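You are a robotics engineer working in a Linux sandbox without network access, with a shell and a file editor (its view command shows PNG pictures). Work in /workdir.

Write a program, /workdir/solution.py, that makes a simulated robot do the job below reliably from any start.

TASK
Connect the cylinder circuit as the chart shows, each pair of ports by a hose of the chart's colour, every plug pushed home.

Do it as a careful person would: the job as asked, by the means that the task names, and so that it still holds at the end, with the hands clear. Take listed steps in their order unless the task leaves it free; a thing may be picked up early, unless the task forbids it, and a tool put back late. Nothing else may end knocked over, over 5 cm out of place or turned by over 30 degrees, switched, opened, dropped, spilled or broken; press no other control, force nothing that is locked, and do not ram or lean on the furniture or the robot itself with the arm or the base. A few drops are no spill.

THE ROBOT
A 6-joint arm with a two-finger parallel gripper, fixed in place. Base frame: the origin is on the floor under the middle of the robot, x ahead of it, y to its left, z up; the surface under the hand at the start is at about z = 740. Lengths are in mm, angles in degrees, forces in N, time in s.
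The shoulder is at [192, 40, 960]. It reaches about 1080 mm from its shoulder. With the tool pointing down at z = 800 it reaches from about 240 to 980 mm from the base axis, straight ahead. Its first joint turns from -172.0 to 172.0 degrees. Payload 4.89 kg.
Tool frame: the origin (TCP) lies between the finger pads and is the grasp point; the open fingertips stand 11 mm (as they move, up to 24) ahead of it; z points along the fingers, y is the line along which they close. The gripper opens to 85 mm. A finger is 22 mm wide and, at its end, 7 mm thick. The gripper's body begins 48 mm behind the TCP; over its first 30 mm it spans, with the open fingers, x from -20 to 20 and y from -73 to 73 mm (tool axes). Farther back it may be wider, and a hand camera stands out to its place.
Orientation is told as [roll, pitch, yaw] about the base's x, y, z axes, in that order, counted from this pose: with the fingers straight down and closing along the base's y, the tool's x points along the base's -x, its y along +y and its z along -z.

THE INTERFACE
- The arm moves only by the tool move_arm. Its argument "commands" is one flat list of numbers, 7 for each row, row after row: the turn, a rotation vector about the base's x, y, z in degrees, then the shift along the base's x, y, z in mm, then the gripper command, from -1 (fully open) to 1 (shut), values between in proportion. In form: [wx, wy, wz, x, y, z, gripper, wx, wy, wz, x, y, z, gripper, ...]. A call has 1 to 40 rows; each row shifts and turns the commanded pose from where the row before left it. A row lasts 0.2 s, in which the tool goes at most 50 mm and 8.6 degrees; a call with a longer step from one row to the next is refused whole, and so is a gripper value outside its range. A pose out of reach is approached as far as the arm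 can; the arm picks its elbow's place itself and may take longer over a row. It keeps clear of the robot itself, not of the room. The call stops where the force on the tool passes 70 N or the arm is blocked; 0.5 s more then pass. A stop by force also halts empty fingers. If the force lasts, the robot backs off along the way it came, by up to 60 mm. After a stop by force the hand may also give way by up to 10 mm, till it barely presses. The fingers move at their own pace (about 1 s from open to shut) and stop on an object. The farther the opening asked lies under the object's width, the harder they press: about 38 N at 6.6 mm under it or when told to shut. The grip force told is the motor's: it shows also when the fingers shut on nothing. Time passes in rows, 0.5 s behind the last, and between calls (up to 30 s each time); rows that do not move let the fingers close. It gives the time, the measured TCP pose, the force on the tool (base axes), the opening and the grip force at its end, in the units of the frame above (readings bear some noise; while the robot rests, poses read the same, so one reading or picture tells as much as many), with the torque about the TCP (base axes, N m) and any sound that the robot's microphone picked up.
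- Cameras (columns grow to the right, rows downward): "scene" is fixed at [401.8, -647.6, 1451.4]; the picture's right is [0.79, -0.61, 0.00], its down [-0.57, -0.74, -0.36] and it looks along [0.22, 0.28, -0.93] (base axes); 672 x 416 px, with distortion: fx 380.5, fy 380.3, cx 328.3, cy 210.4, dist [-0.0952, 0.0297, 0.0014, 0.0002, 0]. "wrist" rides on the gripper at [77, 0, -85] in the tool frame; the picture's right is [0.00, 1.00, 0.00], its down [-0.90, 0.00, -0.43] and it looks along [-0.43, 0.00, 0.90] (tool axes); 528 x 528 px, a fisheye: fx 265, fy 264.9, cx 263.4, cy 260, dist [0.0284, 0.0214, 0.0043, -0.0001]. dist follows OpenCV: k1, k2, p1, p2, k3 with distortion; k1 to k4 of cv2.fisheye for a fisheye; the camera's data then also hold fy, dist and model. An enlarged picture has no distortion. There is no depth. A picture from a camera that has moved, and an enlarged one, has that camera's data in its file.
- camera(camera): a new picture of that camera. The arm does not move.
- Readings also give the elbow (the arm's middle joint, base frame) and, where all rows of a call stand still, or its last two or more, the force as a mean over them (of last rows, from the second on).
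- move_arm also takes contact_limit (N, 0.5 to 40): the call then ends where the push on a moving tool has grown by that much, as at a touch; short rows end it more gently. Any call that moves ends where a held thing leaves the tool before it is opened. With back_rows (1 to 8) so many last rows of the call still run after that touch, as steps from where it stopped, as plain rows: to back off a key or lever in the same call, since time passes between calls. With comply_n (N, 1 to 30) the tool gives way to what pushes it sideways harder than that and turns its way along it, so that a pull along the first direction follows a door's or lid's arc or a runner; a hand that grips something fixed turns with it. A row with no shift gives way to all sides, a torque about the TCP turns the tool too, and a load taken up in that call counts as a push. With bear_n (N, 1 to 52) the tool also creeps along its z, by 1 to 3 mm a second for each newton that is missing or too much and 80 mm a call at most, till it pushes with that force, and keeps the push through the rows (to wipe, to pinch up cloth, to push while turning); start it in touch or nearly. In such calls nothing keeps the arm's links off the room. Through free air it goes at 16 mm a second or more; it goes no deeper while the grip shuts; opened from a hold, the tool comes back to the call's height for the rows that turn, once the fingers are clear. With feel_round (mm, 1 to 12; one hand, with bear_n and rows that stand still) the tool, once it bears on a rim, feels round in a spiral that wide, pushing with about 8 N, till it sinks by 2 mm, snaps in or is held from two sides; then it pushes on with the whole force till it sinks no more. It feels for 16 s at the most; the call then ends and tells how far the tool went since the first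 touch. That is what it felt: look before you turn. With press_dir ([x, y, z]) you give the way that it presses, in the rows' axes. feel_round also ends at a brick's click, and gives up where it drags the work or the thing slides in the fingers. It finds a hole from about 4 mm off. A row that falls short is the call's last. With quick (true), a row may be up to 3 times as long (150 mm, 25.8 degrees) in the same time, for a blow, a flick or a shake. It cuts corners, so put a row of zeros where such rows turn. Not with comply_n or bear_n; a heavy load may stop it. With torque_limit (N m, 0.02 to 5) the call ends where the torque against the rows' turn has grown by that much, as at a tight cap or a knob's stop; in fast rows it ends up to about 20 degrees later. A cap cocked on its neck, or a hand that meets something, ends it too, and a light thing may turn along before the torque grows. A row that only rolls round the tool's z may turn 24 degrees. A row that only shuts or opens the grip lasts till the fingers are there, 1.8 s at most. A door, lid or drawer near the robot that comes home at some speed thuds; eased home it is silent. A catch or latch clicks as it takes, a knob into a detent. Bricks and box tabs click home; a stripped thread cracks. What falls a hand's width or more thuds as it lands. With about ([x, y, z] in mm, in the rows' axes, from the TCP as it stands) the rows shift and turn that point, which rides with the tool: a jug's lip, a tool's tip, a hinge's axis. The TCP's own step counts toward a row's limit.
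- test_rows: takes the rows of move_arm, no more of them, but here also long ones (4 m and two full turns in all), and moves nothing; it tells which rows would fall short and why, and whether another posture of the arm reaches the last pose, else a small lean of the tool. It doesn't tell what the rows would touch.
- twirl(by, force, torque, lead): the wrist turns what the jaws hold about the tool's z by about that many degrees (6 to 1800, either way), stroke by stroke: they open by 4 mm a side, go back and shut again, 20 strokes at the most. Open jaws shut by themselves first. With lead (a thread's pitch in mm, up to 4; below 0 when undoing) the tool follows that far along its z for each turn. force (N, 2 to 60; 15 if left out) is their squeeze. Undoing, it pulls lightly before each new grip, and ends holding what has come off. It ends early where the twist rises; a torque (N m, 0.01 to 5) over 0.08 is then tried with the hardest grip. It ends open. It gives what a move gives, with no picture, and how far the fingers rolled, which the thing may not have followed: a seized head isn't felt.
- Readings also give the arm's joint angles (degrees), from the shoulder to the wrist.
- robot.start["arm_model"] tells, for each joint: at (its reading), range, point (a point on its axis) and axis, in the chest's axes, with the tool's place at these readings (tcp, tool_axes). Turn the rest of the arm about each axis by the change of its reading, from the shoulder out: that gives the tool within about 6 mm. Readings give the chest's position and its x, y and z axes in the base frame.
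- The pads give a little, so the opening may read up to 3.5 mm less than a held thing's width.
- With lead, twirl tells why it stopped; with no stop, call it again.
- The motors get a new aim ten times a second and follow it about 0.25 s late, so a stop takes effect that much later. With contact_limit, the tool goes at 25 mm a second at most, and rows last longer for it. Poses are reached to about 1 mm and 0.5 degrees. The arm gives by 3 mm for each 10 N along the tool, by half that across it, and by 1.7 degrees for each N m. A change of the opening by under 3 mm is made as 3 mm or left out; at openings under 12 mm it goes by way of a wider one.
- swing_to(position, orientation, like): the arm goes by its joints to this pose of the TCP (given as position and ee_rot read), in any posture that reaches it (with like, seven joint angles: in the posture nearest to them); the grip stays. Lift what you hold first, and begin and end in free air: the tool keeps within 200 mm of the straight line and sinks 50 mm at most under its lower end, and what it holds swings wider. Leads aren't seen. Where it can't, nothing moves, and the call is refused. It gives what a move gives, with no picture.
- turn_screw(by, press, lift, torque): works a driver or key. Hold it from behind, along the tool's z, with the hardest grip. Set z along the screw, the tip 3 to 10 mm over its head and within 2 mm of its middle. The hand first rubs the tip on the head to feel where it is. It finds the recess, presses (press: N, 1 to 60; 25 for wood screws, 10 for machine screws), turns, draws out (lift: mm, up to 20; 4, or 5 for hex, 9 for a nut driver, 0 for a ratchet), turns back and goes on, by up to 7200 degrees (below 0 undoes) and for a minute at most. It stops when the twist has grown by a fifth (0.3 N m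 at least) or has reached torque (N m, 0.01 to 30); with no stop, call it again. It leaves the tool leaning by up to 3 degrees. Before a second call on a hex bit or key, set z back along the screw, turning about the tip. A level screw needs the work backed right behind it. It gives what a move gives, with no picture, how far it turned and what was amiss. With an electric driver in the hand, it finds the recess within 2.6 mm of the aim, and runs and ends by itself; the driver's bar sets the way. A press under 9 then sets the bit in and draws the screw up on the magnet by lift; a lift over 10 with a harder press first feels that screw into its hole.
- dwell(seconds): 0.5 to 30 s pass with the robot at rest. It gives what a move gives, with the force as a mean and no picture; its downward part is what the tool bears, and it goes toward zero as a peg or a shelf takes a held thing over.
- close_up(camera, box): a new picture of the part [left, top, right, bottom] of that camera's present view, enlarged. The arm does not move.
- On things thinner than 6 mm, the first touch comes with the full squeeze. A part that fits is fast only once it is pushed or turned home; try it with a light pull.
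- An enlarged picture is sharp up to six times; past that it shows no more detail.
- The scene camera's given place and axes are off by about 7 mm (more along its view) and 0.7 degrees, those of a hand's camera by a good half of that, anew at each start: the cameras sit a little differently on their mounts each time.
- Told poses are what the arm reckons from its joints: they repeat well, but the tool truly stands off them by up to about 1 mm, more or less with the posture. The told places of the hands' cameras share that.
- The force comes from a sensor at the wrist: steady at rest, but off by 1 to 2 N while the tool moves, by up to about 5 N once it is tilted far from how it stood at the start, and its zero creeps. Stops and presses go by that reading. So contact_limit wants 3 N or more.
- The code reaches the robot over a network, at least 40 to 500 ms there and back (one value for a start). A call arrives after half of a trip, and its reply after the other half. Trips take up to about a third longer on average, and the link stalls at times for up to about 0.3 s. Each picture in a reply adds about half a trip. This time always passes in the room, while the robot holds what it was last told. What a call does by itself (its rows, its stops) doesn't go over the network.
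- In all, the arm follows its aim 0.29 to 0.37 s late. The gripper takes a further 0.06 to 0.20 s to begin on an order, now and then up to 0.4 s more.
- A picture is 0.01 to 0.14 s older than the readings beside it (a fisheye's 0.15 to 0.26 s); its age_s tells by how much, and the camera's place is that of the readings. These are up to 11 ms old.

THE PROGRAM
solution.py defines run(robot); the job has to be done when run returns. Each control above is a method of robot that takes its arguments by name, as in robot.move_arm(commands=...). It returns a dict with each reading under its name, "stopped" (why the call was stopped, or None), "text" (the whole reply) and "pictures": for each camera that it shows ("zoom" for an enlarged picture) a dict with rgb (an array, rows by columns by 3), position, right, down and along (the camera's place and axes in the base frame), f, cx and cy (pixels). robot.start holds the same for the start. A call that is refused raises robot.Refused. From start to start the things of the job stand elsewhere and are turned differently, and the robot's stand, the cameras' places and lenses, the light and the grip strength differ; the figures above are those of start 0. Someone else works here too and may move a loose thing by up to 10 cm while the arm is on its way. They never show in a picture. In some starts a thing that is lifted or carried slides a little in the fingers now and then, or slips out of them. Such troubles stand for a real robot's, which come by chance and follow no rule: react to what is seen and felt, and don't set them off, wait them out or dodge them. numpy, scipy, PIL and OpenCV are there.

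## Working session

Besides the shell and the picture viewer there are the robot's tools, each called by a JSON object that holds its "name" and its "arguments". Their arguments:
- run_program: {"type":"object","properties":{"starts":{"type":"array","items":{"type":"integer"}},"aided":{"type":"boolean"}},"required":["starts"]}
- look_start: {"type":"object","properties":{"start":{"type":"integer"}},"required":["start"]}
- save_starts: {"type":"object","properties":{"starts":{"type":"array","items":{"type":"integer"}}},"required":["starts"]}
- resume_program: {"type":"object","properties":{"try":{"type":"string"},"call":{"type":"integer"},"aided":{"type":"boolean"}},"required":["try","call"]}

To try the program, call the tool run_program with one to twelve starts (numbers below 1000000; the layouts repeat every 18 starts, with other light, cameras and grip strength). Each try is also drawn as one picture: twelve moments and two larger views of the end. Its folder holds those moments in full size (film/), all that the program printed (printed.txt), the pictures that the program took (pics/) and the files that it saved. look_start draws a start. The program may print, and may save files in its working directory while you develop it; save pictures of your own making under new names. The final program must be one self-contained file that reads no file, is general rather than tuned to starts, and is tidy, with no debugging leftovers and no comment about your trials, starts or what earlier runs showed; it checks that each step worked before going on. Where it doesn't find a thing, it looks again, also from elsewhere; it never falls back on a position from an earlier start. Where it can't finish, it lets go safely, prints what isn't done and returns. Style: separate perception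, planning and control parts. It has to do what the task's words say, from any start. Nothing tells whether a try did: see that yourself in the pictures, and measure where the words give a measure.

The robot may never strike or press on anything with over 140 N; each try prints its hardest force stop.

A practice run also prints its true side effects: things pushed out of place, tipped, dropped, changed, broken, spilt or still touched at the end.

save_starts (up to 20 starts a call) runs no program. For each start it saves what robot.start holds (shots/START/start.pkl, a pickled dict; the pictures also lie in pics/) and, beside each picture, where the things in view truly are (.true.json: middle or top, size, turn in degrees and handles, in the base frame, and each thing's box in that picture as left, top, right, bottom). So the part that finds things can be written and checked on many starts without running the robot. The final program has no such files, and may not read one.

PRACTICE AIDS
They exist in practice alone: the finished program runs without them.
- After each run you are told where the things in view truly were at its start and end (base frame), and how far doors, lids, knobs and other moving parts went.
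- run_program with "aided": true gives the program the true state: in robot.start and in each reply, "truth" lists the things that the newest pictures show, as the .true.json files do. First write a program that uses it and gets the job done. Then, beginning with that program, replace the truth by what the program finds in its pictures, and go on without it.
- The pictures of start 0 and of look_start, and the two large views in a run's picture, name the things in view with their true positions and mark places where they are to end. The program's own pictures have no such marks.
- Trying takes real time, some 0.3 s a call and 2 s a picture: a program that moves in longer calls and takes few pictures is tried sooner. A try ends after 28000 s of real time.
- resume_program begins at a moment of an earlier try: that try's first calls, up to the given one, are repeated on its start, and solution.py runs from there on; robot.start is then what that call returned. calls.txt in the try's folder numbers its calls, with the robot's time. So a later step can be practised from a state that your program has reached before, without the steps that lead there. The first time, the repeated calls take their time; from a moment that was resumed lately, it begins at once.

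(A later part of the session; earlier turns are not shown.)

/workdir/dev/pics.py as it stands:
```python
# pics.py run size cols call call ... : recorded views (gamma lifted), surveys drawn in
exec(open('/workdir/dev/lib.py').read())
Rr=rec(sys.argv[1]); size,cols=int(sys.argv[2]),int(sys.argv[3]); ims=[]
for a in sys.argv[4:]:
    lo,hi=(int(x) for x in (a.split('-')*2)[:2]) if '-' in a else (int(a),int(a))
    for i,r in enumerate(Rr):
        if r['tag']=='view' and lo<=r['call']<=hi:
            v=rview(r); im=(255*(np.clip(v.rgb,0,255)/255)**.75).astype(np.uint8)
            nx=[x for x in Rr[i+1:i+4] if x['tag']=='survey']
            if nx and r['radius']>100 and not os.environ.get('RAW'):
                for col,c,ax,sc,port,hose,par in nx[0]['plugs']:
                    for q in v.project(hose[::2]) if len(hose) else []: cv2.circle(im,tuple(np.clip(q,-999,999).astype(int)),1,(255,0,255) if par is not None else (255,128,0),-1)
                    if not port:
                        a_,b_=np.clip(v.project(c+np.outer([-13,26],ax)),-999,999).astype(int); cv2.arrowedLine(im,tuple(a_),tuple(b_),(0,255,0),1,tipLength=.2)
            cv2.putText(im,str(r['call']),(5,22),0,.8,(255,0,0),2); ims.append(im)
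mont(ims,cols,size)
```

```bash
cd /workdir && cat src/25_detect.py
```

```text
def colour_masks(view):
    """Soft masks of the three hose colours."""
    if "masks" not in view.cache:
        smooth = cv2.GaussianBlur(view.rgb, (0, 0), 0.6)
        value, chroma = smooth.max(2), np.ptp(smooth, axis=2)
        reach = int(24 * view.scale(view.target)) | 1
        around = cv2.morphologyEx(value, cv2.MORPH_CLOSE, np.ones((reach, reach)))
        lit = np.percentile(value[::4, ::4], 65)
        view.cache["masks"] = {
            "blue": ramp(view.tint("blue"), 0.12, 0.32), "yellow": ramp(view.tint("yellow"), 0.12, 0.4),
            "black": ramp(value / np.clip(around, 0.6 * lit, 1.1 * lit), 0.6, 0.3) * ramp(chroma, 36, 22)}
    return view.cache["masks"]


def read_chart(view, table):
    """The chart's pose and the hoses it shows as (port, port, colour), or None."""
    blank = Chart(np.array([0, 0, table]), 0.0)
    green_dot, red_dot = (blank.drawn(*at) for at in BUTTONS)
    dots = []
    for colour, least in (("green", 0.25), ("red", 0.45)):
        rays = view.rays(blobs(view.tint(colour) > least, 60, 2500)[:, ::-1])
        dots.append(view.origin + rays * ((red_dot[2] - view.origin[2]) / rays[:, 2:]))
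    masks, best = colour_masks(view), None
    for green, red in itertools.product(*dots):
        if abs(np.linalg.norm(red - green) - np.linalg.norm(red_dot - green_dot)) > 15:
            continue
        chart = Chart(np.zeros(3), heading(red - green))
        chart.origin = (red + green) / 2 - chart.world((red_dot + green_dot) / 2) + table * UP
        hoses = []
        for a, b in itertools.combinations(PORTS, 2):
            start, end = chart.drawn(*PORTS[a]), chart.drawn(*PORTS[b])
            along = unit(end - start)
            line = np.linspace(start + 16 * along, end - 16 * along, 24)
            strip = line[:, None] + np.outer([-2, 0, 2], unit(np.cross(along, view.axes[:, 2])))
            hoses += [(a, b, colour) for colour in COLOURS
                      if np.mean(view.sample(masks[colour], strip).max(1) > 0.6) > 0.9]
        ends = [port for hose in hoses for port in hose[:2]]
        if hoses and len(ends) == len(set(ends)) and (best is None or len(hoses) > len(best[1])):
            best = chart, hoses
    return best


def paint(mask, view, points):
    """Set the outline of a convex body in a mask."""
    if np.min((points - view.origin) @ view.axes[:, 2]) > 5:
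        hull = cv2.convexHull(np.clip(view.project(points), -5000, 5000).astype(np.float32))
        cv2.fillConvexPoly(mask, np.rint(hull).astype(np.int32), 1)


def backdrop(view, terrain):
    """Per pixel: where its ray meets the table's plane, and how far off the board is along it."""
    if "backdrop" not in view.cache:
        rays = view.rays(lattice(np.arange(view.height), np.arange(view.width))[:, ::-1])
        ground = view.origin + rays * ((terrain.board.table - view.origin[2]) / np.minimum(rays[:, 2:], -1e-3))
        view.cache["backdrop"] = ground, terrain.distances(view.origin, rays).reshape(view.height, view.width)
    return view.cache["backdrop"]


def lookalikes(view, terrain, colour):
    """Mask of the fixed things that have a hose's colour themselves."""
    mask, board = np.zeros((view.height, view.width), np.uint8), terrain.board
    circle = level(np.arange(0, 360, 30.0))

    def block(name):
        u0, u1, v0, v1, top = BLOCKS[name]
        paint(mask, view, board.world(lattice((u0 - 2, u1 + 2), (v0 - 2, v1 + 2), (-39, top + 1))))

    def drum(at, radius, top):
        rim = circle * radius + (*at, top)
        paint(mask, view, board.world(np.concatenate([rim, rim * (1, 1, 0) - 13 * UP])))

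    block({"blue": "blue", "yellow": "inlet", "black": "knob"}[colour])
    if colour == "black":
        for at in PORTS.values():
            drum(at, COLLAR_RADIUS + 1, 0.5)
        for at in BUTTONS:
            drum(at, BUTTON_RADIUS + 1, BUTTON_TOP)
    ground = backdrop(view, terrain)[0]
    local = board.local(ground)
    away = (terrain.from_edge(ground) < 3) | (np.abs(local[:, 0]) > terrain.TABLE_HALF)
    away |= local[:, 1] > terrain.WALL - 60
    if colour != "yellow":
        mask |= away.reshape(mask.shape)
    if terrain.chart is not None:
        top = CHART_SLOPE * np.array([np.cos(np.radians(CHART_TILT)), np.sin(np.radians(CHART_TILT))])
        card = [(side * CHART_HALF_WIDTH, *rise) for side in (-1, 1) for rise in ((0, 0), top)]
        paint(mask, view, terrain.chart.world(card))
    return mask > 0


class Sight:
    """Several views of one place, as evidence from -1 to 1 that a point has a hose's colour."""

    def __init__(self, views, terrain):
        self.views, self.terrain = views, terrain

    def evidence(self, view, colour, blur):
        key = (colour, blur)
        if (colour, 0) not in view.cache:
            raw = 2 * colour_masks(view)[colour] - 1
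            raw = np.where(lookalikes(view, self.terrain, colour), np.minimum(raw, 0), raw)
            hand = np.zeros(raw.shape, np.uint8)
            pos, rot, gap = view.hand
            for box in hand_boxes(gap):
                paint(hand, view, lattice(*(box.reshape(3, 2) + (-3, 3))) @ rot.T + pos)
            view.cache[colour, 0] = np.where(hand > 0, 0, raw).astype(np.float32)
        if key not in view.cache:
            blurred = cv2.GaussianBlur(view.cache[colour, 0], (0, 0), blur * view.scale(view.target))
            view.cache[key] = np.dstack([blurred, backdrop(view, self.terrain)[1]])
        return view.cache[key]

    def look(self, view, colour, points, blur):
        """One view's evidence at points; none where they are outside it or behind the board's blocks."""
        seen = view.sample(self.evidence(view, colour, blur), points, np.nan)
        return np.where(np.linalg.norm(points - view.origin, axis=-1) > seen[..., 1] + 12, np.nan, seen[..., 0])

    def support(self, colour, points, blur):
        return self.pool([self.look(view, colour, points, blur) for view in self.views])

    def pool(self, values):
        """The mean over the views that show a place; few such views count for less."""
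        values = np.array(values)
        return np.nansum(values, 0) / np.maximum(np.isfinite(values).sum(0), min(3, len(self.views)))

    def body_score(self, colour, centres, axes, blur=1.0):
        """How well cylinders fit: their colour just inside the outline and none just outside."""
        sides = lattice((-9, -3, 3, 9), (-1, 1))
        ends = lattice((-1, 1), (-4.5, 4.5))
        fits = []
        for view in self.views:
            if not view.shows(centres[0]):
                continue
            total = 0.0
            ray = unit(centres - view.origin)
            across = np.cross(axes, ray)
            sine = np.maximum(np.linalg.norm(across, axis=1, keepdims=True), 0.35)
            across = unit(across)
            end = BODY_HALF + 5.4 * np.sqrt(1 - np.minimum(sine, 1) ** 2) / sine
            for sign, depth in ((1, -1.6), (-1, 1.6)):
                along = np.hstack([np.tile(sides[:, 0], (len(ray), 1))] + [ends[:, 0] * (end + depth / sine)] * 2)
                aside = np.concatenate([sides[:, 1] * (BODY_RADIUS + depth), ends[:, 1], ends[:, 1] * 1.1])
                points = centres[:, None] + along[..., None] * axes[:, None] + aside[:, None] * across[:, None]
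                total = total + sign * np.nan_to_num(self.look(view, colour, points, blur)).mean(1) / 2
            fits.append(total)
        sunk = sum(np.maximum(self.terrain.height(p) + BODY_RADIUS * np.hypot(*axes.T[:2]) - 2 - p[:, 2], 0)
                   for p in (centres - 9 * axes, centres + 9 * axes))
        return self.pool(fits) - 0.03 * sunk

    def fit_body(self, colour, centre, axis=None):
        """The cylinder near a place that fits best, as a plug whose direction is still open."""
        rng = np.random.default_rng(0)
        if axis is None:
            axes = unit(rng.normal(size=(600, 3)) * (1, 1, 0.6))
            centres = centre + rng.normal(size=(600, 3)) * 2.5
            best = self.body_score(colour, centres, axes, 2.0).argmax()
            centre, axis = centres[best], axes[best]
        for spread in (3.0, 2.0, 1.5, 1.0, 0.7, 0.5, 0.35):
            centres = centre + rng.normal(size=(160, 3)) * spread
            axes = unit(axis + rng.normal(size=(160, 3)) * spread * 0.09)
            elite = np.argsort(-self.body_score(colour, centres, axes, 2.0 if spread > 1.5 else 1.0))[:10]
            centre, axis = centres[elite].mean(0), unit(axes[elite].mean(0))
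        return Plug(colour, centre, axis, float(self.body_score(colour, centre[None], axis[None])[0]))

    def seeds(self, colour):
        """Places where all views show a patch of the colour as thick as a plug."""
        found = []
        heights = self.terrain.board.table + np.arange(5, 130, 2.0)
        for view in self.views:
            thick = self.evidence(view, colour, 3.5)[..., 0]
            reach = int(10 * view.scale(view.target)) | 1
            peaks = (thick > 0.2) & (thick >= cv2.dilate(thick, np.ones((reach, reach))))
            for ray in view.rays(blobs(peaks, 1, np.inf)[:, ::-1]):
                points = view.origin + np.outer((heights - view.origin[2]) / min(ray[2], -0.05), ray)
                support = self.support(colour, points, 3.5) - 2.0 * (points[:, 2] < self.terrain.height(points) + 3)
                if support.max() > 0.25:
                    found.append((support.max(), points[support.argmax()]))
        return [point for _, point in sorted(found, key=lambda item: -item[0])]

    def trace(self, plug, length=HOSE_LENGTH + 30, width=160):
        """Follow the hose from a plug's rear with a beam of bending paths.

        Gives, for each step, the paths' points, scores and parents.
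        """
        bends = [(0, 0)] + [(b, r) for b, n in ((9, 6), (20, 9), (36, 9)) for r in np.arange(n) * 360 / n]
        bend, roll = np.radians(bends).T
        cost = 0.9 * bend ** 2
        points, ways, scores = plug.at(-CONE_END + 2)[None], -plug.axis[None], np.zeros(1)
        steps = []
        for _ in range(int(length / TRACE_STEP)):
            a = unit(np.cross(ways, (0.31, 0.17, 0.93)))
            b = np.cross(ways, a)
            ways = (np.cos(bend)[:, None] * ways[:, None] + np.sin(bend)[:, None]
                    * (np.cos(roll)[:, None] * a[:, None] + np.sin(roll)[:, None] * b[:, None]))
            points = points[:, None] + TRACE_STEP * ways
            gain = self.support(plug.colour, points, 0.8)
            gain -= 0.3 * np.clip(self.terrain.height(points) - points[..., 2], 0, 4)
            points, ways, scores = points.reshape(-1, 3), ways.reshape(-1, 3), (scores[:, None] + gain - cost).ravel()
            order = np.argsort(-scores)[:12 * width]
            cells = np.rint(np.hstack([points[order] / 2.0, ways[order] * 2.0])).astype(np.int64)
            _, first = np.unique(cells @ (2053 ** np.arange(6, dtype=np.int64)), return_index=True)
            keep = order[np.sort(first)[:width]]
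            points, ways, scores = points[keep], ways[keep], scores[keep]
            steps.append((points, scores, keep // len(bend)))
        return steps

    def orient(self, plug):
        """Turn a fitted body so that its axis points away from its hose; gives how clear that was."""
        flipped = Plug(plug.colour, plug.centre, -plug.axis)
        ahead, behind = (self.trace(p, 30, 30)[-1][1][0] for p in (flipped, plug))
        if ahead > behind:
            plug.axis = -plug.axis
        return abs(ahead - behind), max(ahead, behind)

    def loose_plugs(self, colour):
        seated = [self.terrain.seated_plug(port).centre for port in self.terrain.seated]
        plugs, tried = [], list(seated)
        for seed in self.seeds(colour):
            if all(np.linalg.norm(seed - other) > 9 for other in tried):
                plug = self.fit_body(colour, seed)
                tried += [seed, plug.centre]
                if plug.score > 0.4 and all(np.linalg.norm(plug.centre - c) > 13 for c in seated):
                    plugs.append(plug)
        plugs.sort(key=lambda p: -p.score)
        plugs = [p for i, p in enumerate(plugs) if all(np.linalg.norm(p.centre - q.centre) > 13 for q in plugs[:i])]
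        return [plug for plug in plugs if self.orient(plug)[1] > 0.5]

    def follow(self, plug, others):
        """Trace a plug's hose; gives the best path to each plug it may end at, and to none, with a score."""
        steps = self.trace(plug)

        def path(last, index):
            points = []
            for step in steps[last::-1]:
                points.append(step[0][index])
                index = step[2][index]
            return np.array(points[::-1])

        full = int(HOSE_LENGTH / TRACE_STEP) - 1
        options = {None: (steps[full][1][0] / full, path(full, 0))}
        for other in others:
            arrivals = [(scores - np.linalg.norm(points - other.at(-CONE_END - 3), axis=1) / 1.5
                         - abs(k - full) * 0.3) / (k + 1) for k, (points, scores, _) in enumerate(steps)]
            last = max(range(int(0.75 * full), len(steps)), key=lambda k: arrivals[k].max())
            options[other] = (arrivals[last].max(), path(last, arrivals[last].argmax()))
        return options

    def survey(self, colours=COLOURS):
        """The loose and the seated plugs of some colours, each with its hose and, if seen, its partner."""
        result = []
        for colour in colours:
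            plugs = self.loose_plugs(colour)
            plugs += [self.terrain.seated_plug(port) for port, c in self.terrain.seated.items() if c == colour]
            links = []
            for plug in plugs:
                options = self.follow(plug, [other for other in plugs if other is not plug])
                score, path = options.pop(None)
                plug.hose = path[self.support(colour, path, 0.8) > 0.2]
                links += [(score, plug, other, path) for other, (score, path) in options.items()]
            for score, plug, other, path in sorted(links, key=lambda link: -link[0]):
                if score > 0.3 and plug.partner is None and other.partner is None:
                    plug.partner, plug.hose, other.partner, other.hose = other, path, plug, path[::-1]
                    plug.sureness = other.sureness = score
            result += plugs
        return result
```

```bash
cd /workdir && python3 dev/pics.py 012_start14 520 3 155-162 200-206
```

```text
(no output)
```

View /workdir/dev/o.png

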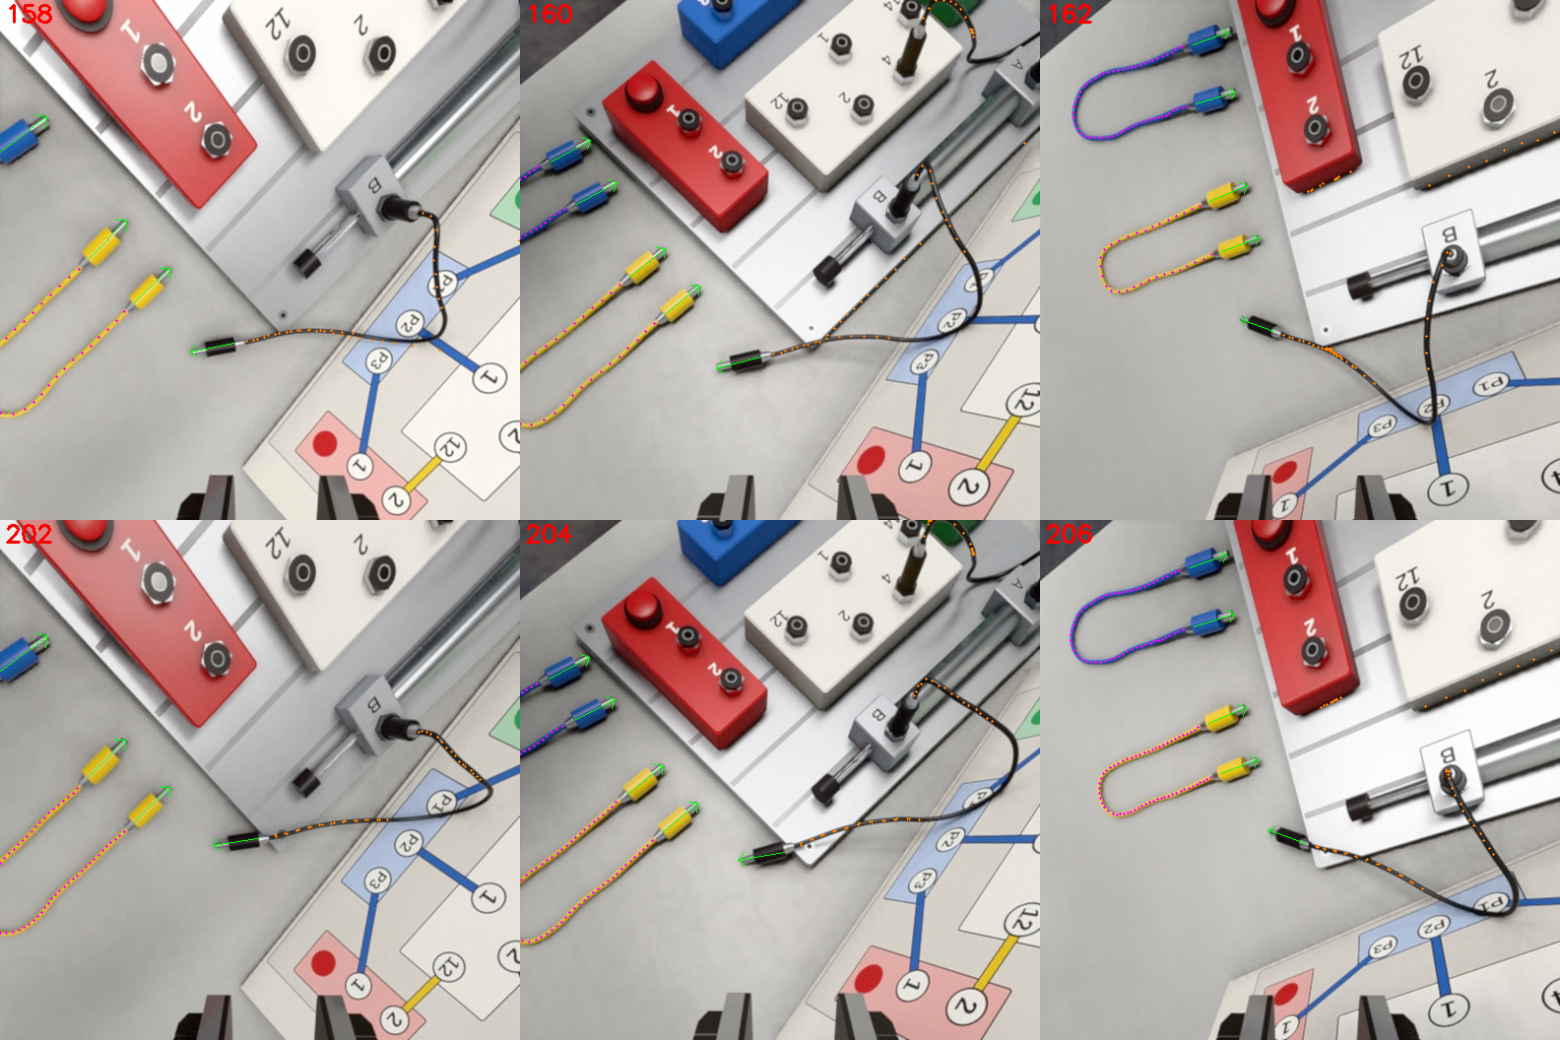

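```bash
cd /workdir && cat src/15_world.py; sed -n 1,75p src/10_base.py; python3 dev/pics.py 012_start14 400 4 253 255 257 273 324 326 328 332
```

```text
CHART_HALF_WIDTH, CHART_SLOPE, CHART_TILT = 212.0, 306.0, 60.0
CHART_SCALE, CHART_ORIGIN = 0.9, 130.3    # of the drawn board; valve port 1 from the card's foot


class Chart(Frame):
    """The tent card; its origin is the middle of its front foot."""

    def drawn(self, u, v):
        """Where the card shows a place of the board."""
        rise = CHART_ORIGIN + CHART_SCALE * v
        tilt = np.radians(CHART_TILT)
        return self.world((CHART_SCALE * u, rise * np.cos(tilt), rise * np.sin(tilt)))


@dataclass(eq=False)
class Plug:
    colour: str
    centre: np.ndarray
    axis: np.ndarray
    score: float = 1.0
    port: str = None                  # where it is seated
    partner: "Plug" = field(default=None, repr=False)
    hose: np.ndarray = field(default=None, repr=False)   # points from its rear onwards
    sureness: float = 0.0             # that the hose ends at the partner

    def at(self, along):
        return self.centre + np.multiply.outer(along, self.axis)


class Terrain:
    """Heights of everything rigid: table, board, chart and seated plugs."""
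    STEP, U0, V0 = 2.0, -760.0, -300.0
    WALL, TABLE_HALF = 470.0, 560.0
    LOOP_TOP, LOOP_REACH = 228.0, 230.0    # of a seated plug's hose: over the table, and from its port

    def __init__(self, board, front_edge, chart=None):
        self.board, self.front_edge, self.chart = board, front_edge, chart
        self.seated = {}              # port -> colour
        self.maps = {}

    def seat(self, port, colour):
        if colour is None:
            self.seated.pop(port, None)
        else:
            self.seated[port] = colour
        self.maps = {}

    def seated_plug(self, port):
        return Plug(self.seated[port], self.board.port(port) + SEATED * UP, -UP, port=port)

    def build(self, margin):
        u, v = np.meshgrid(np.arange(self.U0, -self.U0, self.STEP), np.arange(self.V0, 600, self.STEP),
                           indexing="ij")
        w = np.full(u.shape, -PORT_HEIGHT, np.float32)
        for u0, u1, v0, v1, top in BLOCKS.values():
            inside = (u > u0 - margin) & (u < u1 + margin) & (v > v0 - margin) & (v < v1 + margin)
            w[inside] = np.maximum(w[inside], top)
        discs = [(at, BUTTON_RADIUS, BUTTON_TOP + 3) for at in BUTTONS]
        discs += [(at, COLLAR_RADIUS, 0) for at in PORTS.values()]
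        discs += [(PORTS[port], BODY_RADIUS, SEATED + CONE_END + 3) for port in self.seated]
        for (cu, cv), radius, top in discs:
            inside = np.hypot(u - cu, v - cv) < radius + margin
            w[inside] = np.maximum(w[inside], top)
        if self.chart is not None:
            card = self.chart.local(self.board.world(np.stack([u, v, 0 * u], -1)))
            tilt, keep = np.radians(CHART_TILT), margin + 10
            slope = np.minimum((card[..., 1] + keep) * np.tan(tilt), CHART_SLOPE * np.sin(tilt) + keep)
            beside = np.abs(card[..., 0]) > CHART_HALF_WIDTH + keep
            w = np.maximum(w, np.where(beside, 0, slope) - PORT_HEIGHT)
        w[v > self.WALL] = 2000
        return (w + self.board.origin[2]).astype(np.float32)

    def height(self, points, margin=0.0):
        """The top of what stands at the points' places, widened by a margin."""
        if margin not in self.maps:
            self.maps[margin] = self.build(margin)
        grid, local = self.maps[margin], self.board.local(points)
        i = np.clip(np.rint((local[..., 0] - self.U0) / self.STEP).astype(int), 0, grid.shape[0] - 1)
        j = np.clip(np.rint((local[..., 1] - self.V0) / self.STEP).astype(int), 0, grid.shape[1] - 1)
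        return grid[i, j]

    def canopy(self, points):
        """The height up to which the seated plugs' hoses may stand."""
        nearest = np.full(points.shape[:-1], self.LOOP_REACH)
        for port in self.seated:
            nearest = np.minimum(nearest, np.linalg.norm((points - self.board.port(port))[..., :2], axis=-1))
        return self.board.table + self.LOOP_TOP * np.sqrt(1 - (nearest / self.LOOP_REACH) ** 2)

    def distances(self, origin, rays):
        """How far rays run before they meet one of the board's blocks."""
        start, steps = self.board.local(origin), (1 / (rays @ self.board.axes + 1e-9)).astype(np.float32)
        nearest = np.full(len(rays), 5000, np.float32)
        for u0, u1, v0, v1, top in BLOCKS.values():
            a, b = ((corner - start).astype(np.float32) * steps for corner in ((u0, v0, -PORT_HEIGHT), (u1, v1, top)))
            enter, leave = np.minimum(a, b).max(1), np.maximum(a, b).min(1)
            nearest = np.where((enter < leave) & (enter > 0), np.minimum(nearest, enter), nearest)
        return nearest

    def from_edge(self, points):
        """Distance from the table's front edge, positive on the table."""
        local = self.board.local(points)
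        return local[..., 1] - self.front_edge[0] - self.front_edge[1] * local[..., 0]


def hand_boxes(gap):
    """The hand as boxes in the tool frame: x from, x to, y from, y to, z from, z to."""
    g = gap / 2
    tip = 24 - 13 * (gap / FULL_GAP) ** 2.5
    finger = [(-11, 11, g, g + 7.5, tip - 38, tip), (-11, 11, g + 7, g + 14, tip - 40, tip - 6),
              (-19, 19, g + 3, min(g + 34, 70), -48, tip - 37), (-20, 20, g + 20, min(g + 56, 73), -72, -38)]
    mirrored = [(x0, x1, -y1, -y0, z0, z1) for x0, x1, y0, y1, z0, z1 in finger]
    body = [(-20, 20, -42, 42, -98, -48), (-55, -32, -17, 17, -118, -79), (37, 70, -6, 6, -123, -99)]
    return np.array(finger + mirrored + body, float)

"""Plumb a pneumatic training board as its chart shows.

A plug lies flat and has to go in upright, so the hand takes it leaning over the
hose, pitches through a right angle and pushes it home leaning the other way.

Parts: models of kit and robot, perception, planning, control, and the job itself.
Lengths are in mm, angles in degrees, forces in N.
"""
import itertools
from collections import Counter
from dataclasses import dataclass, field

import cv2
import numpy as np
from scipy import ndimage
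from scipy.optimize import least_squares, linear_sum_assignment
from scipy.spatial import cKDTree
from scipy.spatial.transform import Rotation

# =============================================================================
# Models of the kit and the robot
# =============================================================================

# Board frame: origin on the mouth of valve port 1, u from the green to the red
# valve, v towards the cylinder, w up.
PORTS = {
    "P1": (-46, -92), "P2": (0, -92), "P3": (46, -92),
    "green 1": (-138, -35), "green 2": (-138, 13), "red 1": (138, -35), "red 2": (138, 13),
    "valve 1": (0, 0), "valve 14": (-68, 16), "valve 12": (68, 16),
    "valve 4": (-26, 50), "valve 2": (26, 50), "A": (-108, 130), "B": (68, 130),
}
BLOCKS = {  # u from, u to, v from, v to, w of the top
    "plate": (-190, 190, -133, 157, -37),
    "green": (-175, -121, -102, 33, -12), "red": (121, 175, -102, 33, -12),
    "blue": (-69, 69, -124, -77, -12), "valve": (-86, 86, -28, 67, -12),
    "rear cap": (-125, -91, 100, 144, -12), "front cap": (51, 85, 100, 144, -12),
    "barrel": (-91, 51, 111, 133, -13), "rod": (85, 127, 117, 127, -19),
    "knob": (127, 149, 112, 132, -14), "inlet": (-92, -69, -110, -90, -14),
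}
BUTTONS = ((-148, -80), (148, -80))
BUTTON_RADIUS, BUTTON_TOP = 17, -2
COLLAR_RADIUS, RING_RADIUS = 10.5, 3.7
PORT_HEIGHT = 48.2            # port mouths over the table
TABLE_GUESS = 740.0

# A plug is placed by the middle of its coloured body; its axis points to the tip.
BODY_RADIUS, BODY_HALF = 7.0, 13.0
TIP_RADIUS, TIP_END, CONE_END = 3.0, 26.0, 21.0
HOSE_RADIUS, HOSE_LENGTH = 2.0, 305.0
SEATED = 13.0                     # a plug that is home: its centre over the port's mouth
HOME_DEPTH = TIP_END - SEATED     # and its tip under the mouth
COLOURS = ("blue", "yellow", "black")

UP = np.array([0.0, 0.0, 1.0])
TOOL_DOWN = np.diag([-1.0, 1.0, -1.0])
CAMERA_AT = np.array([77.0, 0.0, -85.0])
FULL_GAP = 85.0


def unit(v):
    v = np.asarray(v, float)
    return v / np.maximum(np.linalg.norm(v, axis=-1, keepdims=True), 1e-9)


def wrap(angle):
    return (angle + 180.0) % 360.0 - 180.0


def heading(v):
    return np.degrees(np.arctan2(v[..., 1], v[..., 0]))


def level(angle):
    """Horizontal unit vector(s) of a heading."""
    a = np.radians(angle)
```

View /workdir/dev/o.png

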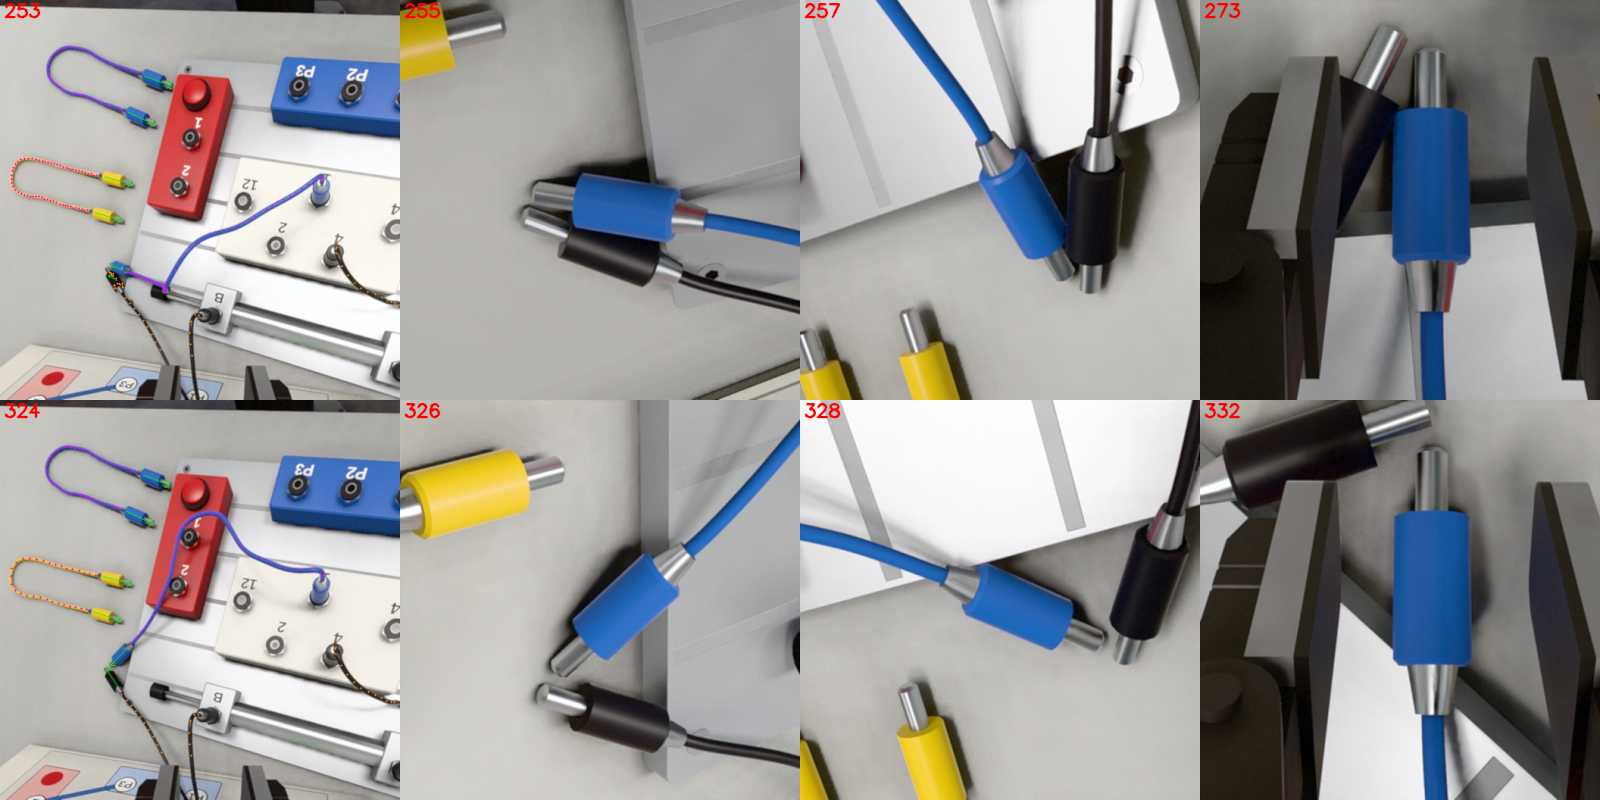

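```bash
cd /workdir && f() { dev/lg "$@" | grep -vE "^ ?[0-9]+ [0-9]+ \[" ; }; echo 17; f 012_start17 115 235 150; f 012_start17 365 440 150; echo 4;  f 012_start4 225 370 150
```

```text
17
 115 255 hold lean 39.9 dtip [-0.2 0.2 -0.1] s0.51
 115 255 LAY B spot [285.6 72.9 -38.2] phi -14 side 165 rows 67 top 381
 119 274 hold lean 40.5 dtip [-0. 0.6 0.2] s0.54
 120 274 push B h 165 from [-1. -1.] ring-model [0.3 0.5] 
 133 303 survey [176.8 101.5 -19.1] 
 133 303 SETBACK the other end of the black hose is not found
 141 321 survey [138. 164.1 -16.8] 
 141 321 SETBACK the other end of the black hose is not found
 148 334 survey [137.5 162.7 -16.7] 
 148 334 SETBACK the other end of the black hose is not found
 149 338 LAY ANEW
 152 349 take lean 40 back 0 gap 27 cost 0.3 rpy [ 0. -40. -55.] q [-46.6 39.8 113.4 192.9 95.4 6.5]
 156 360 HEARD pop
 156 360 SETBACK the plug slipped out
 158 362 STOP move_arm 5 stopped in row 1: the force on the tool changed by as much as was asked; the commanded pos [1.3, 0.1, -3.0]
 167 378 review: unseen [] LOST []
 167 378 HEIGHT valve 4 3 1.25 s0.48 TRUE-est [-0.2 0.3 0.1] yaw -170.0 tilt 1
 174 393 HEIGHT valve 4 3 0.25 s0.55 close TRUE-est [-0.2 0.3 0.1] yaw -170.0 tilt 1
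 174 393 loops 4-A n62 top56
 180 405 survey [152.3 147. 8.2] bla[ 85.3 182.5 -42.5] h-113 e-2 s0.55
 184 415 fit 2 bla[ 85.2 183. -41. ] h-113 e0 s0.50 
 188 428 fit 3 bla[ 85.1 183.1 -40.9] h-113 e0 s0.52 
 188 428 take lean 90 back 0 gap 27 cost 1.4 rpy [ -0.1 0.7 -68.8] q [-49.8 50. 74.8 124.2 89.8 19. ]
 190 433 STOP move_arm 4 stopped in row 6: the force on the tool changed by as much as was asked; the commanded pos [0.9, 1.5, 0.9]
 193 438 held 13.7 38.8 [0.7 0. 3. ]
 198 451 PUT DOWN at [220. 100.3 -38.6]
 206 467 survey [168.8 178.5 -29.8] bla[235.9 189.4 -42.5] h108 e-1 s0.68 L0.80|bla[216.1 99.5 -40.4] h-124 e-19 s0.53 L0.80
 210 476 fit 2 bla[216.2 100.9 -41.5] h-121 e0 s0.48 L0.80 
 213 482 fit 3 bla[216.3 100.7 -41.5] h-121 e0 s0.50 L0.80 
 213 482 take lean 40 back 0 gap 27 cost 1.0 rpy [ -0.1 49.5 -76.7] q [-65. 70.3 35.4 56.8 81.2 7.7]
 215 487 STOP move_arm 4 stopped in row 6: the force on the tool changed by as much as was asked; the commanded pos [0.9, 0.1, 2.4]
 218 492 held 13.9 39.1 [-1.9 0. 2.4]
 219 492 hold lean 40.9 dtip [ 2.1 0.5 -2.2] s0.60
 219 492 LAY B spot [292.2 111.6 -38.2] phi -4 side 155 rows 75 top 386
 223 512 hold lean 41.6 dtip [0.1 0.2 0.4] s0.60
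 224 512 push B h 155 from [0. 1.] ring-model [0.4 0.5] 
 232 533 ===== ('P2', 'valve 1', 'blue')
 370 906 survey [326.5 -27.7 -41.5] yel[261.6 -16.8 -39.7] h171 e4 s0.80 L0.93|yel[270.2 6.9 -40.4] h147 e4 s0.78 L0.93
 374 918 fit 2 yel[262.3 -17.1 -40.4] h171 e4 s0.73 L0.93 
 378 930 fit 3 yel[262.2 -17.2 -40.4] h171 e4 s0.77 L0.93 
 378 930 take lean 50 back 1 gap 27 cost 3.4 rpy [-8.5 35.3 30.5] q [-53.7 36.8 116. 159.1 125.7 -89. ]
 382 939 held 13.9 38.7 [-0.1 0. -0.2]
 385 947 STOP move_arm 4 stopped in row 2: the force on the tool changed by as much as was asked; the commanded pos [0.1, 0.5, 0.5]
 385 947 PUT DOWN at [260.6 40.3 -27.5]
 394 964 survey [268.2 20.8 -25.2] yel[253.7 24.5 -39.6] h168 e0 s0.74 L0.94|yel[264.3 42.3 -40.2] h147 e-2 s0.73 L0.94|yel[291.6 18.9 -38.7] h-31 e16
 398 975 fit 2 yel[292. 21.8 -44.3] h-32 e2 s0.48 
 402 990 fit 3 yel[292.9 23.4 -42.3] h-28 e2 s0.45 
 402 990 take lean 45 back 0 gap 27 cost 7.4 rpy [ 0. 47.4 11.8] q [-54.1 47.7 87. 110.7 132.2 -56.5]
 405 996 SETBACK the fingers did not shut on the plug alone
 414 1015 survey [273.1 17.3 -24.3] yel[266.9 47.5 -40.3] h139 e2 s0.69 L0.93|yel[258.5 28.3 -38.8] h178 e10 s0.69 L0.93
 418 1028 fit 2 yel[267.2 47.6 -41.4] h136 e-1 s0.65 L0.93 
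 422 1041 fit 3 yel[266.9 47.5 -41.2] h137 e0 s0.68 L0.93 
 422 1041 take lean 50 back 1 gap 27 cost 11.0 rpy [ 9.3 41.1 7.6] q [-55.5 52.1 72.6 94.1 120.4 -51.1]
 426 1050 held 13.9 39.1 [ 0.2 0. -0.1]
 431 1063 PUT DOWN at [319.9 80. -39.5]
 440 1077 survey [301. 59.3 -30.5] yel[319.9 79.3 -40.7] h80 e-2 s0.77 L0.93|yel[247.2 37.4 -40.8] h166 e0 s0.76 L0.93|yel[310.7 8.4 -38.6] h116 e-6 s
4
 237 602 review: unseen [] LOST []
 237 602 loops 4-A n103 top81| 2-B n62 top57|P2- 1 n64 top135
 237 602 ===== ('green 2', 'valve 14', 'yellow')
 243 617 survey [-310.4 -9.8 -42.9] yel[-254.1 -44.2 -40.3] h-12 e-2 s0.77 L0.92|yel[-245.3 -1.4 -40.4] h-12 e5 s0.74 L0.92
 247 631 fit 2 yel[-254.2 -43.9 -41.1] h-11 e0 s0.84 L0.92 TRUE-est [0.9 0. 0.4] yaw -56.0 tilt 90
 251 642 fit 3 yel[-254.1 -44. -41. ] h-11 e0 s0.82 L0.92 TRUE-est [0.7 0.1 0.4] yaw -56.0 tilt 90
 251 642 take lean 40 back 0 gap 27 cost 0.2 rpy [ 0. 50.1 32.8] q [ -9.5 72.4 32.8 63.6 121. -30.2]
 255 652 held 14.0 43.1 [-0.1 0. 0.3]
 256 652 hold lean 39.9 dtip [ 0.4 0. -0.3] s0.58
 256 652 LAY green 2 spot [-355. -46.3 -38.2] phi -164 side -24 rows 69 top 383
 261 674 hold lean 41.3 dtip [0.1 0.1 0.2] s0.59
 262 674 push green 2 h -24 from [0. 1.] ring-model [-0.4 1.3] TRUE-est [ 1. -0.4 0.2] yaw -160.0 tilt 1
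 269 693 STOP move_arm 5 stopped in row 6: the force on the tool changed by as much as was asked; the commanded pos [0.0, -1.8, -1.3]
 269 693 SHED [ 0. -1.8 -1.3]
 271 696 STOP move_arm 10 stopped in row 4: the force on the tool changed by as much as was asked; the commanded pos [-0.8, -2.4, -1.6]
 272 697 STOP move_arm 5 stopped in row 1: the force on the tool changed by as much as was asked; the commanded pos [-0.2, -1.6, -2.5]
 272 697 SHED [-0.2 -1.6 -2.5]
 274 700 HEARD pop
 274 700 STOP move_arm 10 stopped in row 4: the force on the tool changed by as much as was asked; the commanded pos [-0.8, -1.3, 0.2]
 276 708 HEARD thud
 281 714 review: unseen [] LOST ['P2']
 281 714 HEIGHT valve 4 3 1.25 s0.43 TRUE-est [ 0.2 -0.6 0.8] yaw 160.0 tilt 1
 287 733 HEIGHT valve 4 3 0.25 s0.54 close TRUE-est [ 0.2 -0.6 0.8] yaw 160.0 tilt 1
 287 733 loops 4-A n102 top315| 2-B n63 top56|P2- 1 n62 top66| 2-14 n49 top54
 287 733 ===== ('P2', 'valve 1', 'blue')
 293 748 survey [-38.9 95.4 -22.1] blu[-104.6 204.7 -39. ] h151 e13 s0.72 L0.87>valve 1
 297 760 fit 2 blu[-105.1 204.4 -40. ] h149 e5 s0.83 L0.87>valve 1 TRUE-est [ 0.8 -0.4 0.1] yaw 52.0 tilt 95
 297 760 SETBACK the plug cannot be gripped
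 305 778 survey [-62.5 107.9 -16.6] blu[-104.6 205. -40.1] h150 e5 s0.70 L0.82>valve 1|blu[-299.1 76.8 -41.5] h0 e-2 s0.63
 309 792 fit 2 blu[-105. 204.9 -40.8] h149 e6 s0.81 L0.82>valve 1 TRUE-est [ 0.7 -0.9 0.9] yaw 52.0 tilt 95
 309 792 SETBACK the plug cannot be gripped
 316 808 survey [-62.7 108.4 -18.9] blu[-299.3 76.6 -41.2] h2 e0 s0.69|blu[-104.4 204.6 -39.2] h149 e3 s0.68 L0.73>valve 1|blu[-301.2 35.7 -37.3] h18 
 320 822 fit 2 blu[-104.8 204.7 -40.2] h149 e5 s0.83 L0.73>valve 1 TRUE-est [ 0.5 -0.7 0.3] yaw 52.0 tilt 95
 320 822 SETBACK the plug cannot be gripped
 321 826 LAY ANEW
 324 839 take lean 35 back 0 gap 27 cost 0.3 rpy [ -0. -35. -55.] q [-38.8 33.6 121.2 188.7 99.2 13.4]
 328 848 HEARD pop
 328 848 held 13.6 43.7 [-0.8 0. 0.3]
 329 848 hold lean 33.9 dtip [ 0.3 -0.6 -0. ] s0.58
 329 848 LAY valve 1 spot [203.5 96.1 -38.2] phi 25 side -134 rows 56 top 376
 333 870 hold lean 33.7 dtip [-0.2 0.5 0.2] s0.59
 334 870 push valve 1 h -134 from [-1. -0.] ring-model [-0.6 0.1] TRUE-est [ 0.6 -0.2 0.2] yaw 9.0 tilt 0
 348 901 survey [101.7 48. -19.1] blu[247.6 -76.8 -40.9] h-149 e-4 s0.60
 348 901 SETBACK the other end of the blue hose is not found
 350 907 ===== ('green 2', 'valve 14', 'yellow')
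 356 918 survey [-248. 1. -24.1] yel[-333.6 -4.1 -40.8] h-148 e-5 s0.77 L0.91>green 2
 360 929 fit 2 yel[-333.2 -4. -41. ] h-148 e0 s0.87 L0.91>green 2 TRUE-est [0.8 0.1 0.3] yaw 167.0 tilt 90
 364 943 fit 3 yel[-333.3 -3.9 -41. ] h-147 e0 s0.86 L0.91>green 2 TRUE-est [0.9 0.1 0.3] yaw 167.0 tilt 90
 364 943 take lean 50 back 0 gap 27 cost 2.0 rpy [ -0.1 40.2 -103.3] q [-28.6 56.7 67.4 111.5 51.5 70.2]
 368 952 held 13.6 43.6 [ 0. 0. -0.4]
 369 952 hold lean 48.7 dtip [-1. -0.2 0.5] s0.61
```

```bash
cd /workdir && python3 dev/pics.py 012_start17 390 4 129-133 141 144 146 148 176-180 184 188; cp dev/o.png dev/o1.png; python3 dev/pics.py 012_start17 390 4 366-370 378 390-394 402 410-414 422; dev/lg 012_start17 120 130; sed -n 150,160p runs/012_start17/calls.txt | cut -c1-250
```

```text
 120 274 push B h 165 from [-1. -1.] ring-model [0.3 0.5] 
 121 277 [-0.1 -0.2 6.5] [ 0.1 -0.6 -0.6] 13.9 
 122 280 [ 0.9 0.1 -4.3] [-0.5 -1.1 6.1] 13.9 
 123 282 [ 0.4 0.2 -13.2] [ 0.2 -3.9 10.5] 13.9 
 124 283 [ 0.4 0.3 -13.2] [-0.5 -1.8 4.1] 13.9 
150 340.9 s move_arm
151 342.6 s move_arm
152 348.6 s move_arm
153 350.4 s move_arm
154 352.2 s move_arm
155 357.9 s move_arm
156 360.3 s move_arm
157 361.2 s move_arm
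158 362.3 s move_arm
159 363.5 s move_arm
160 365.9 s move_arm
```

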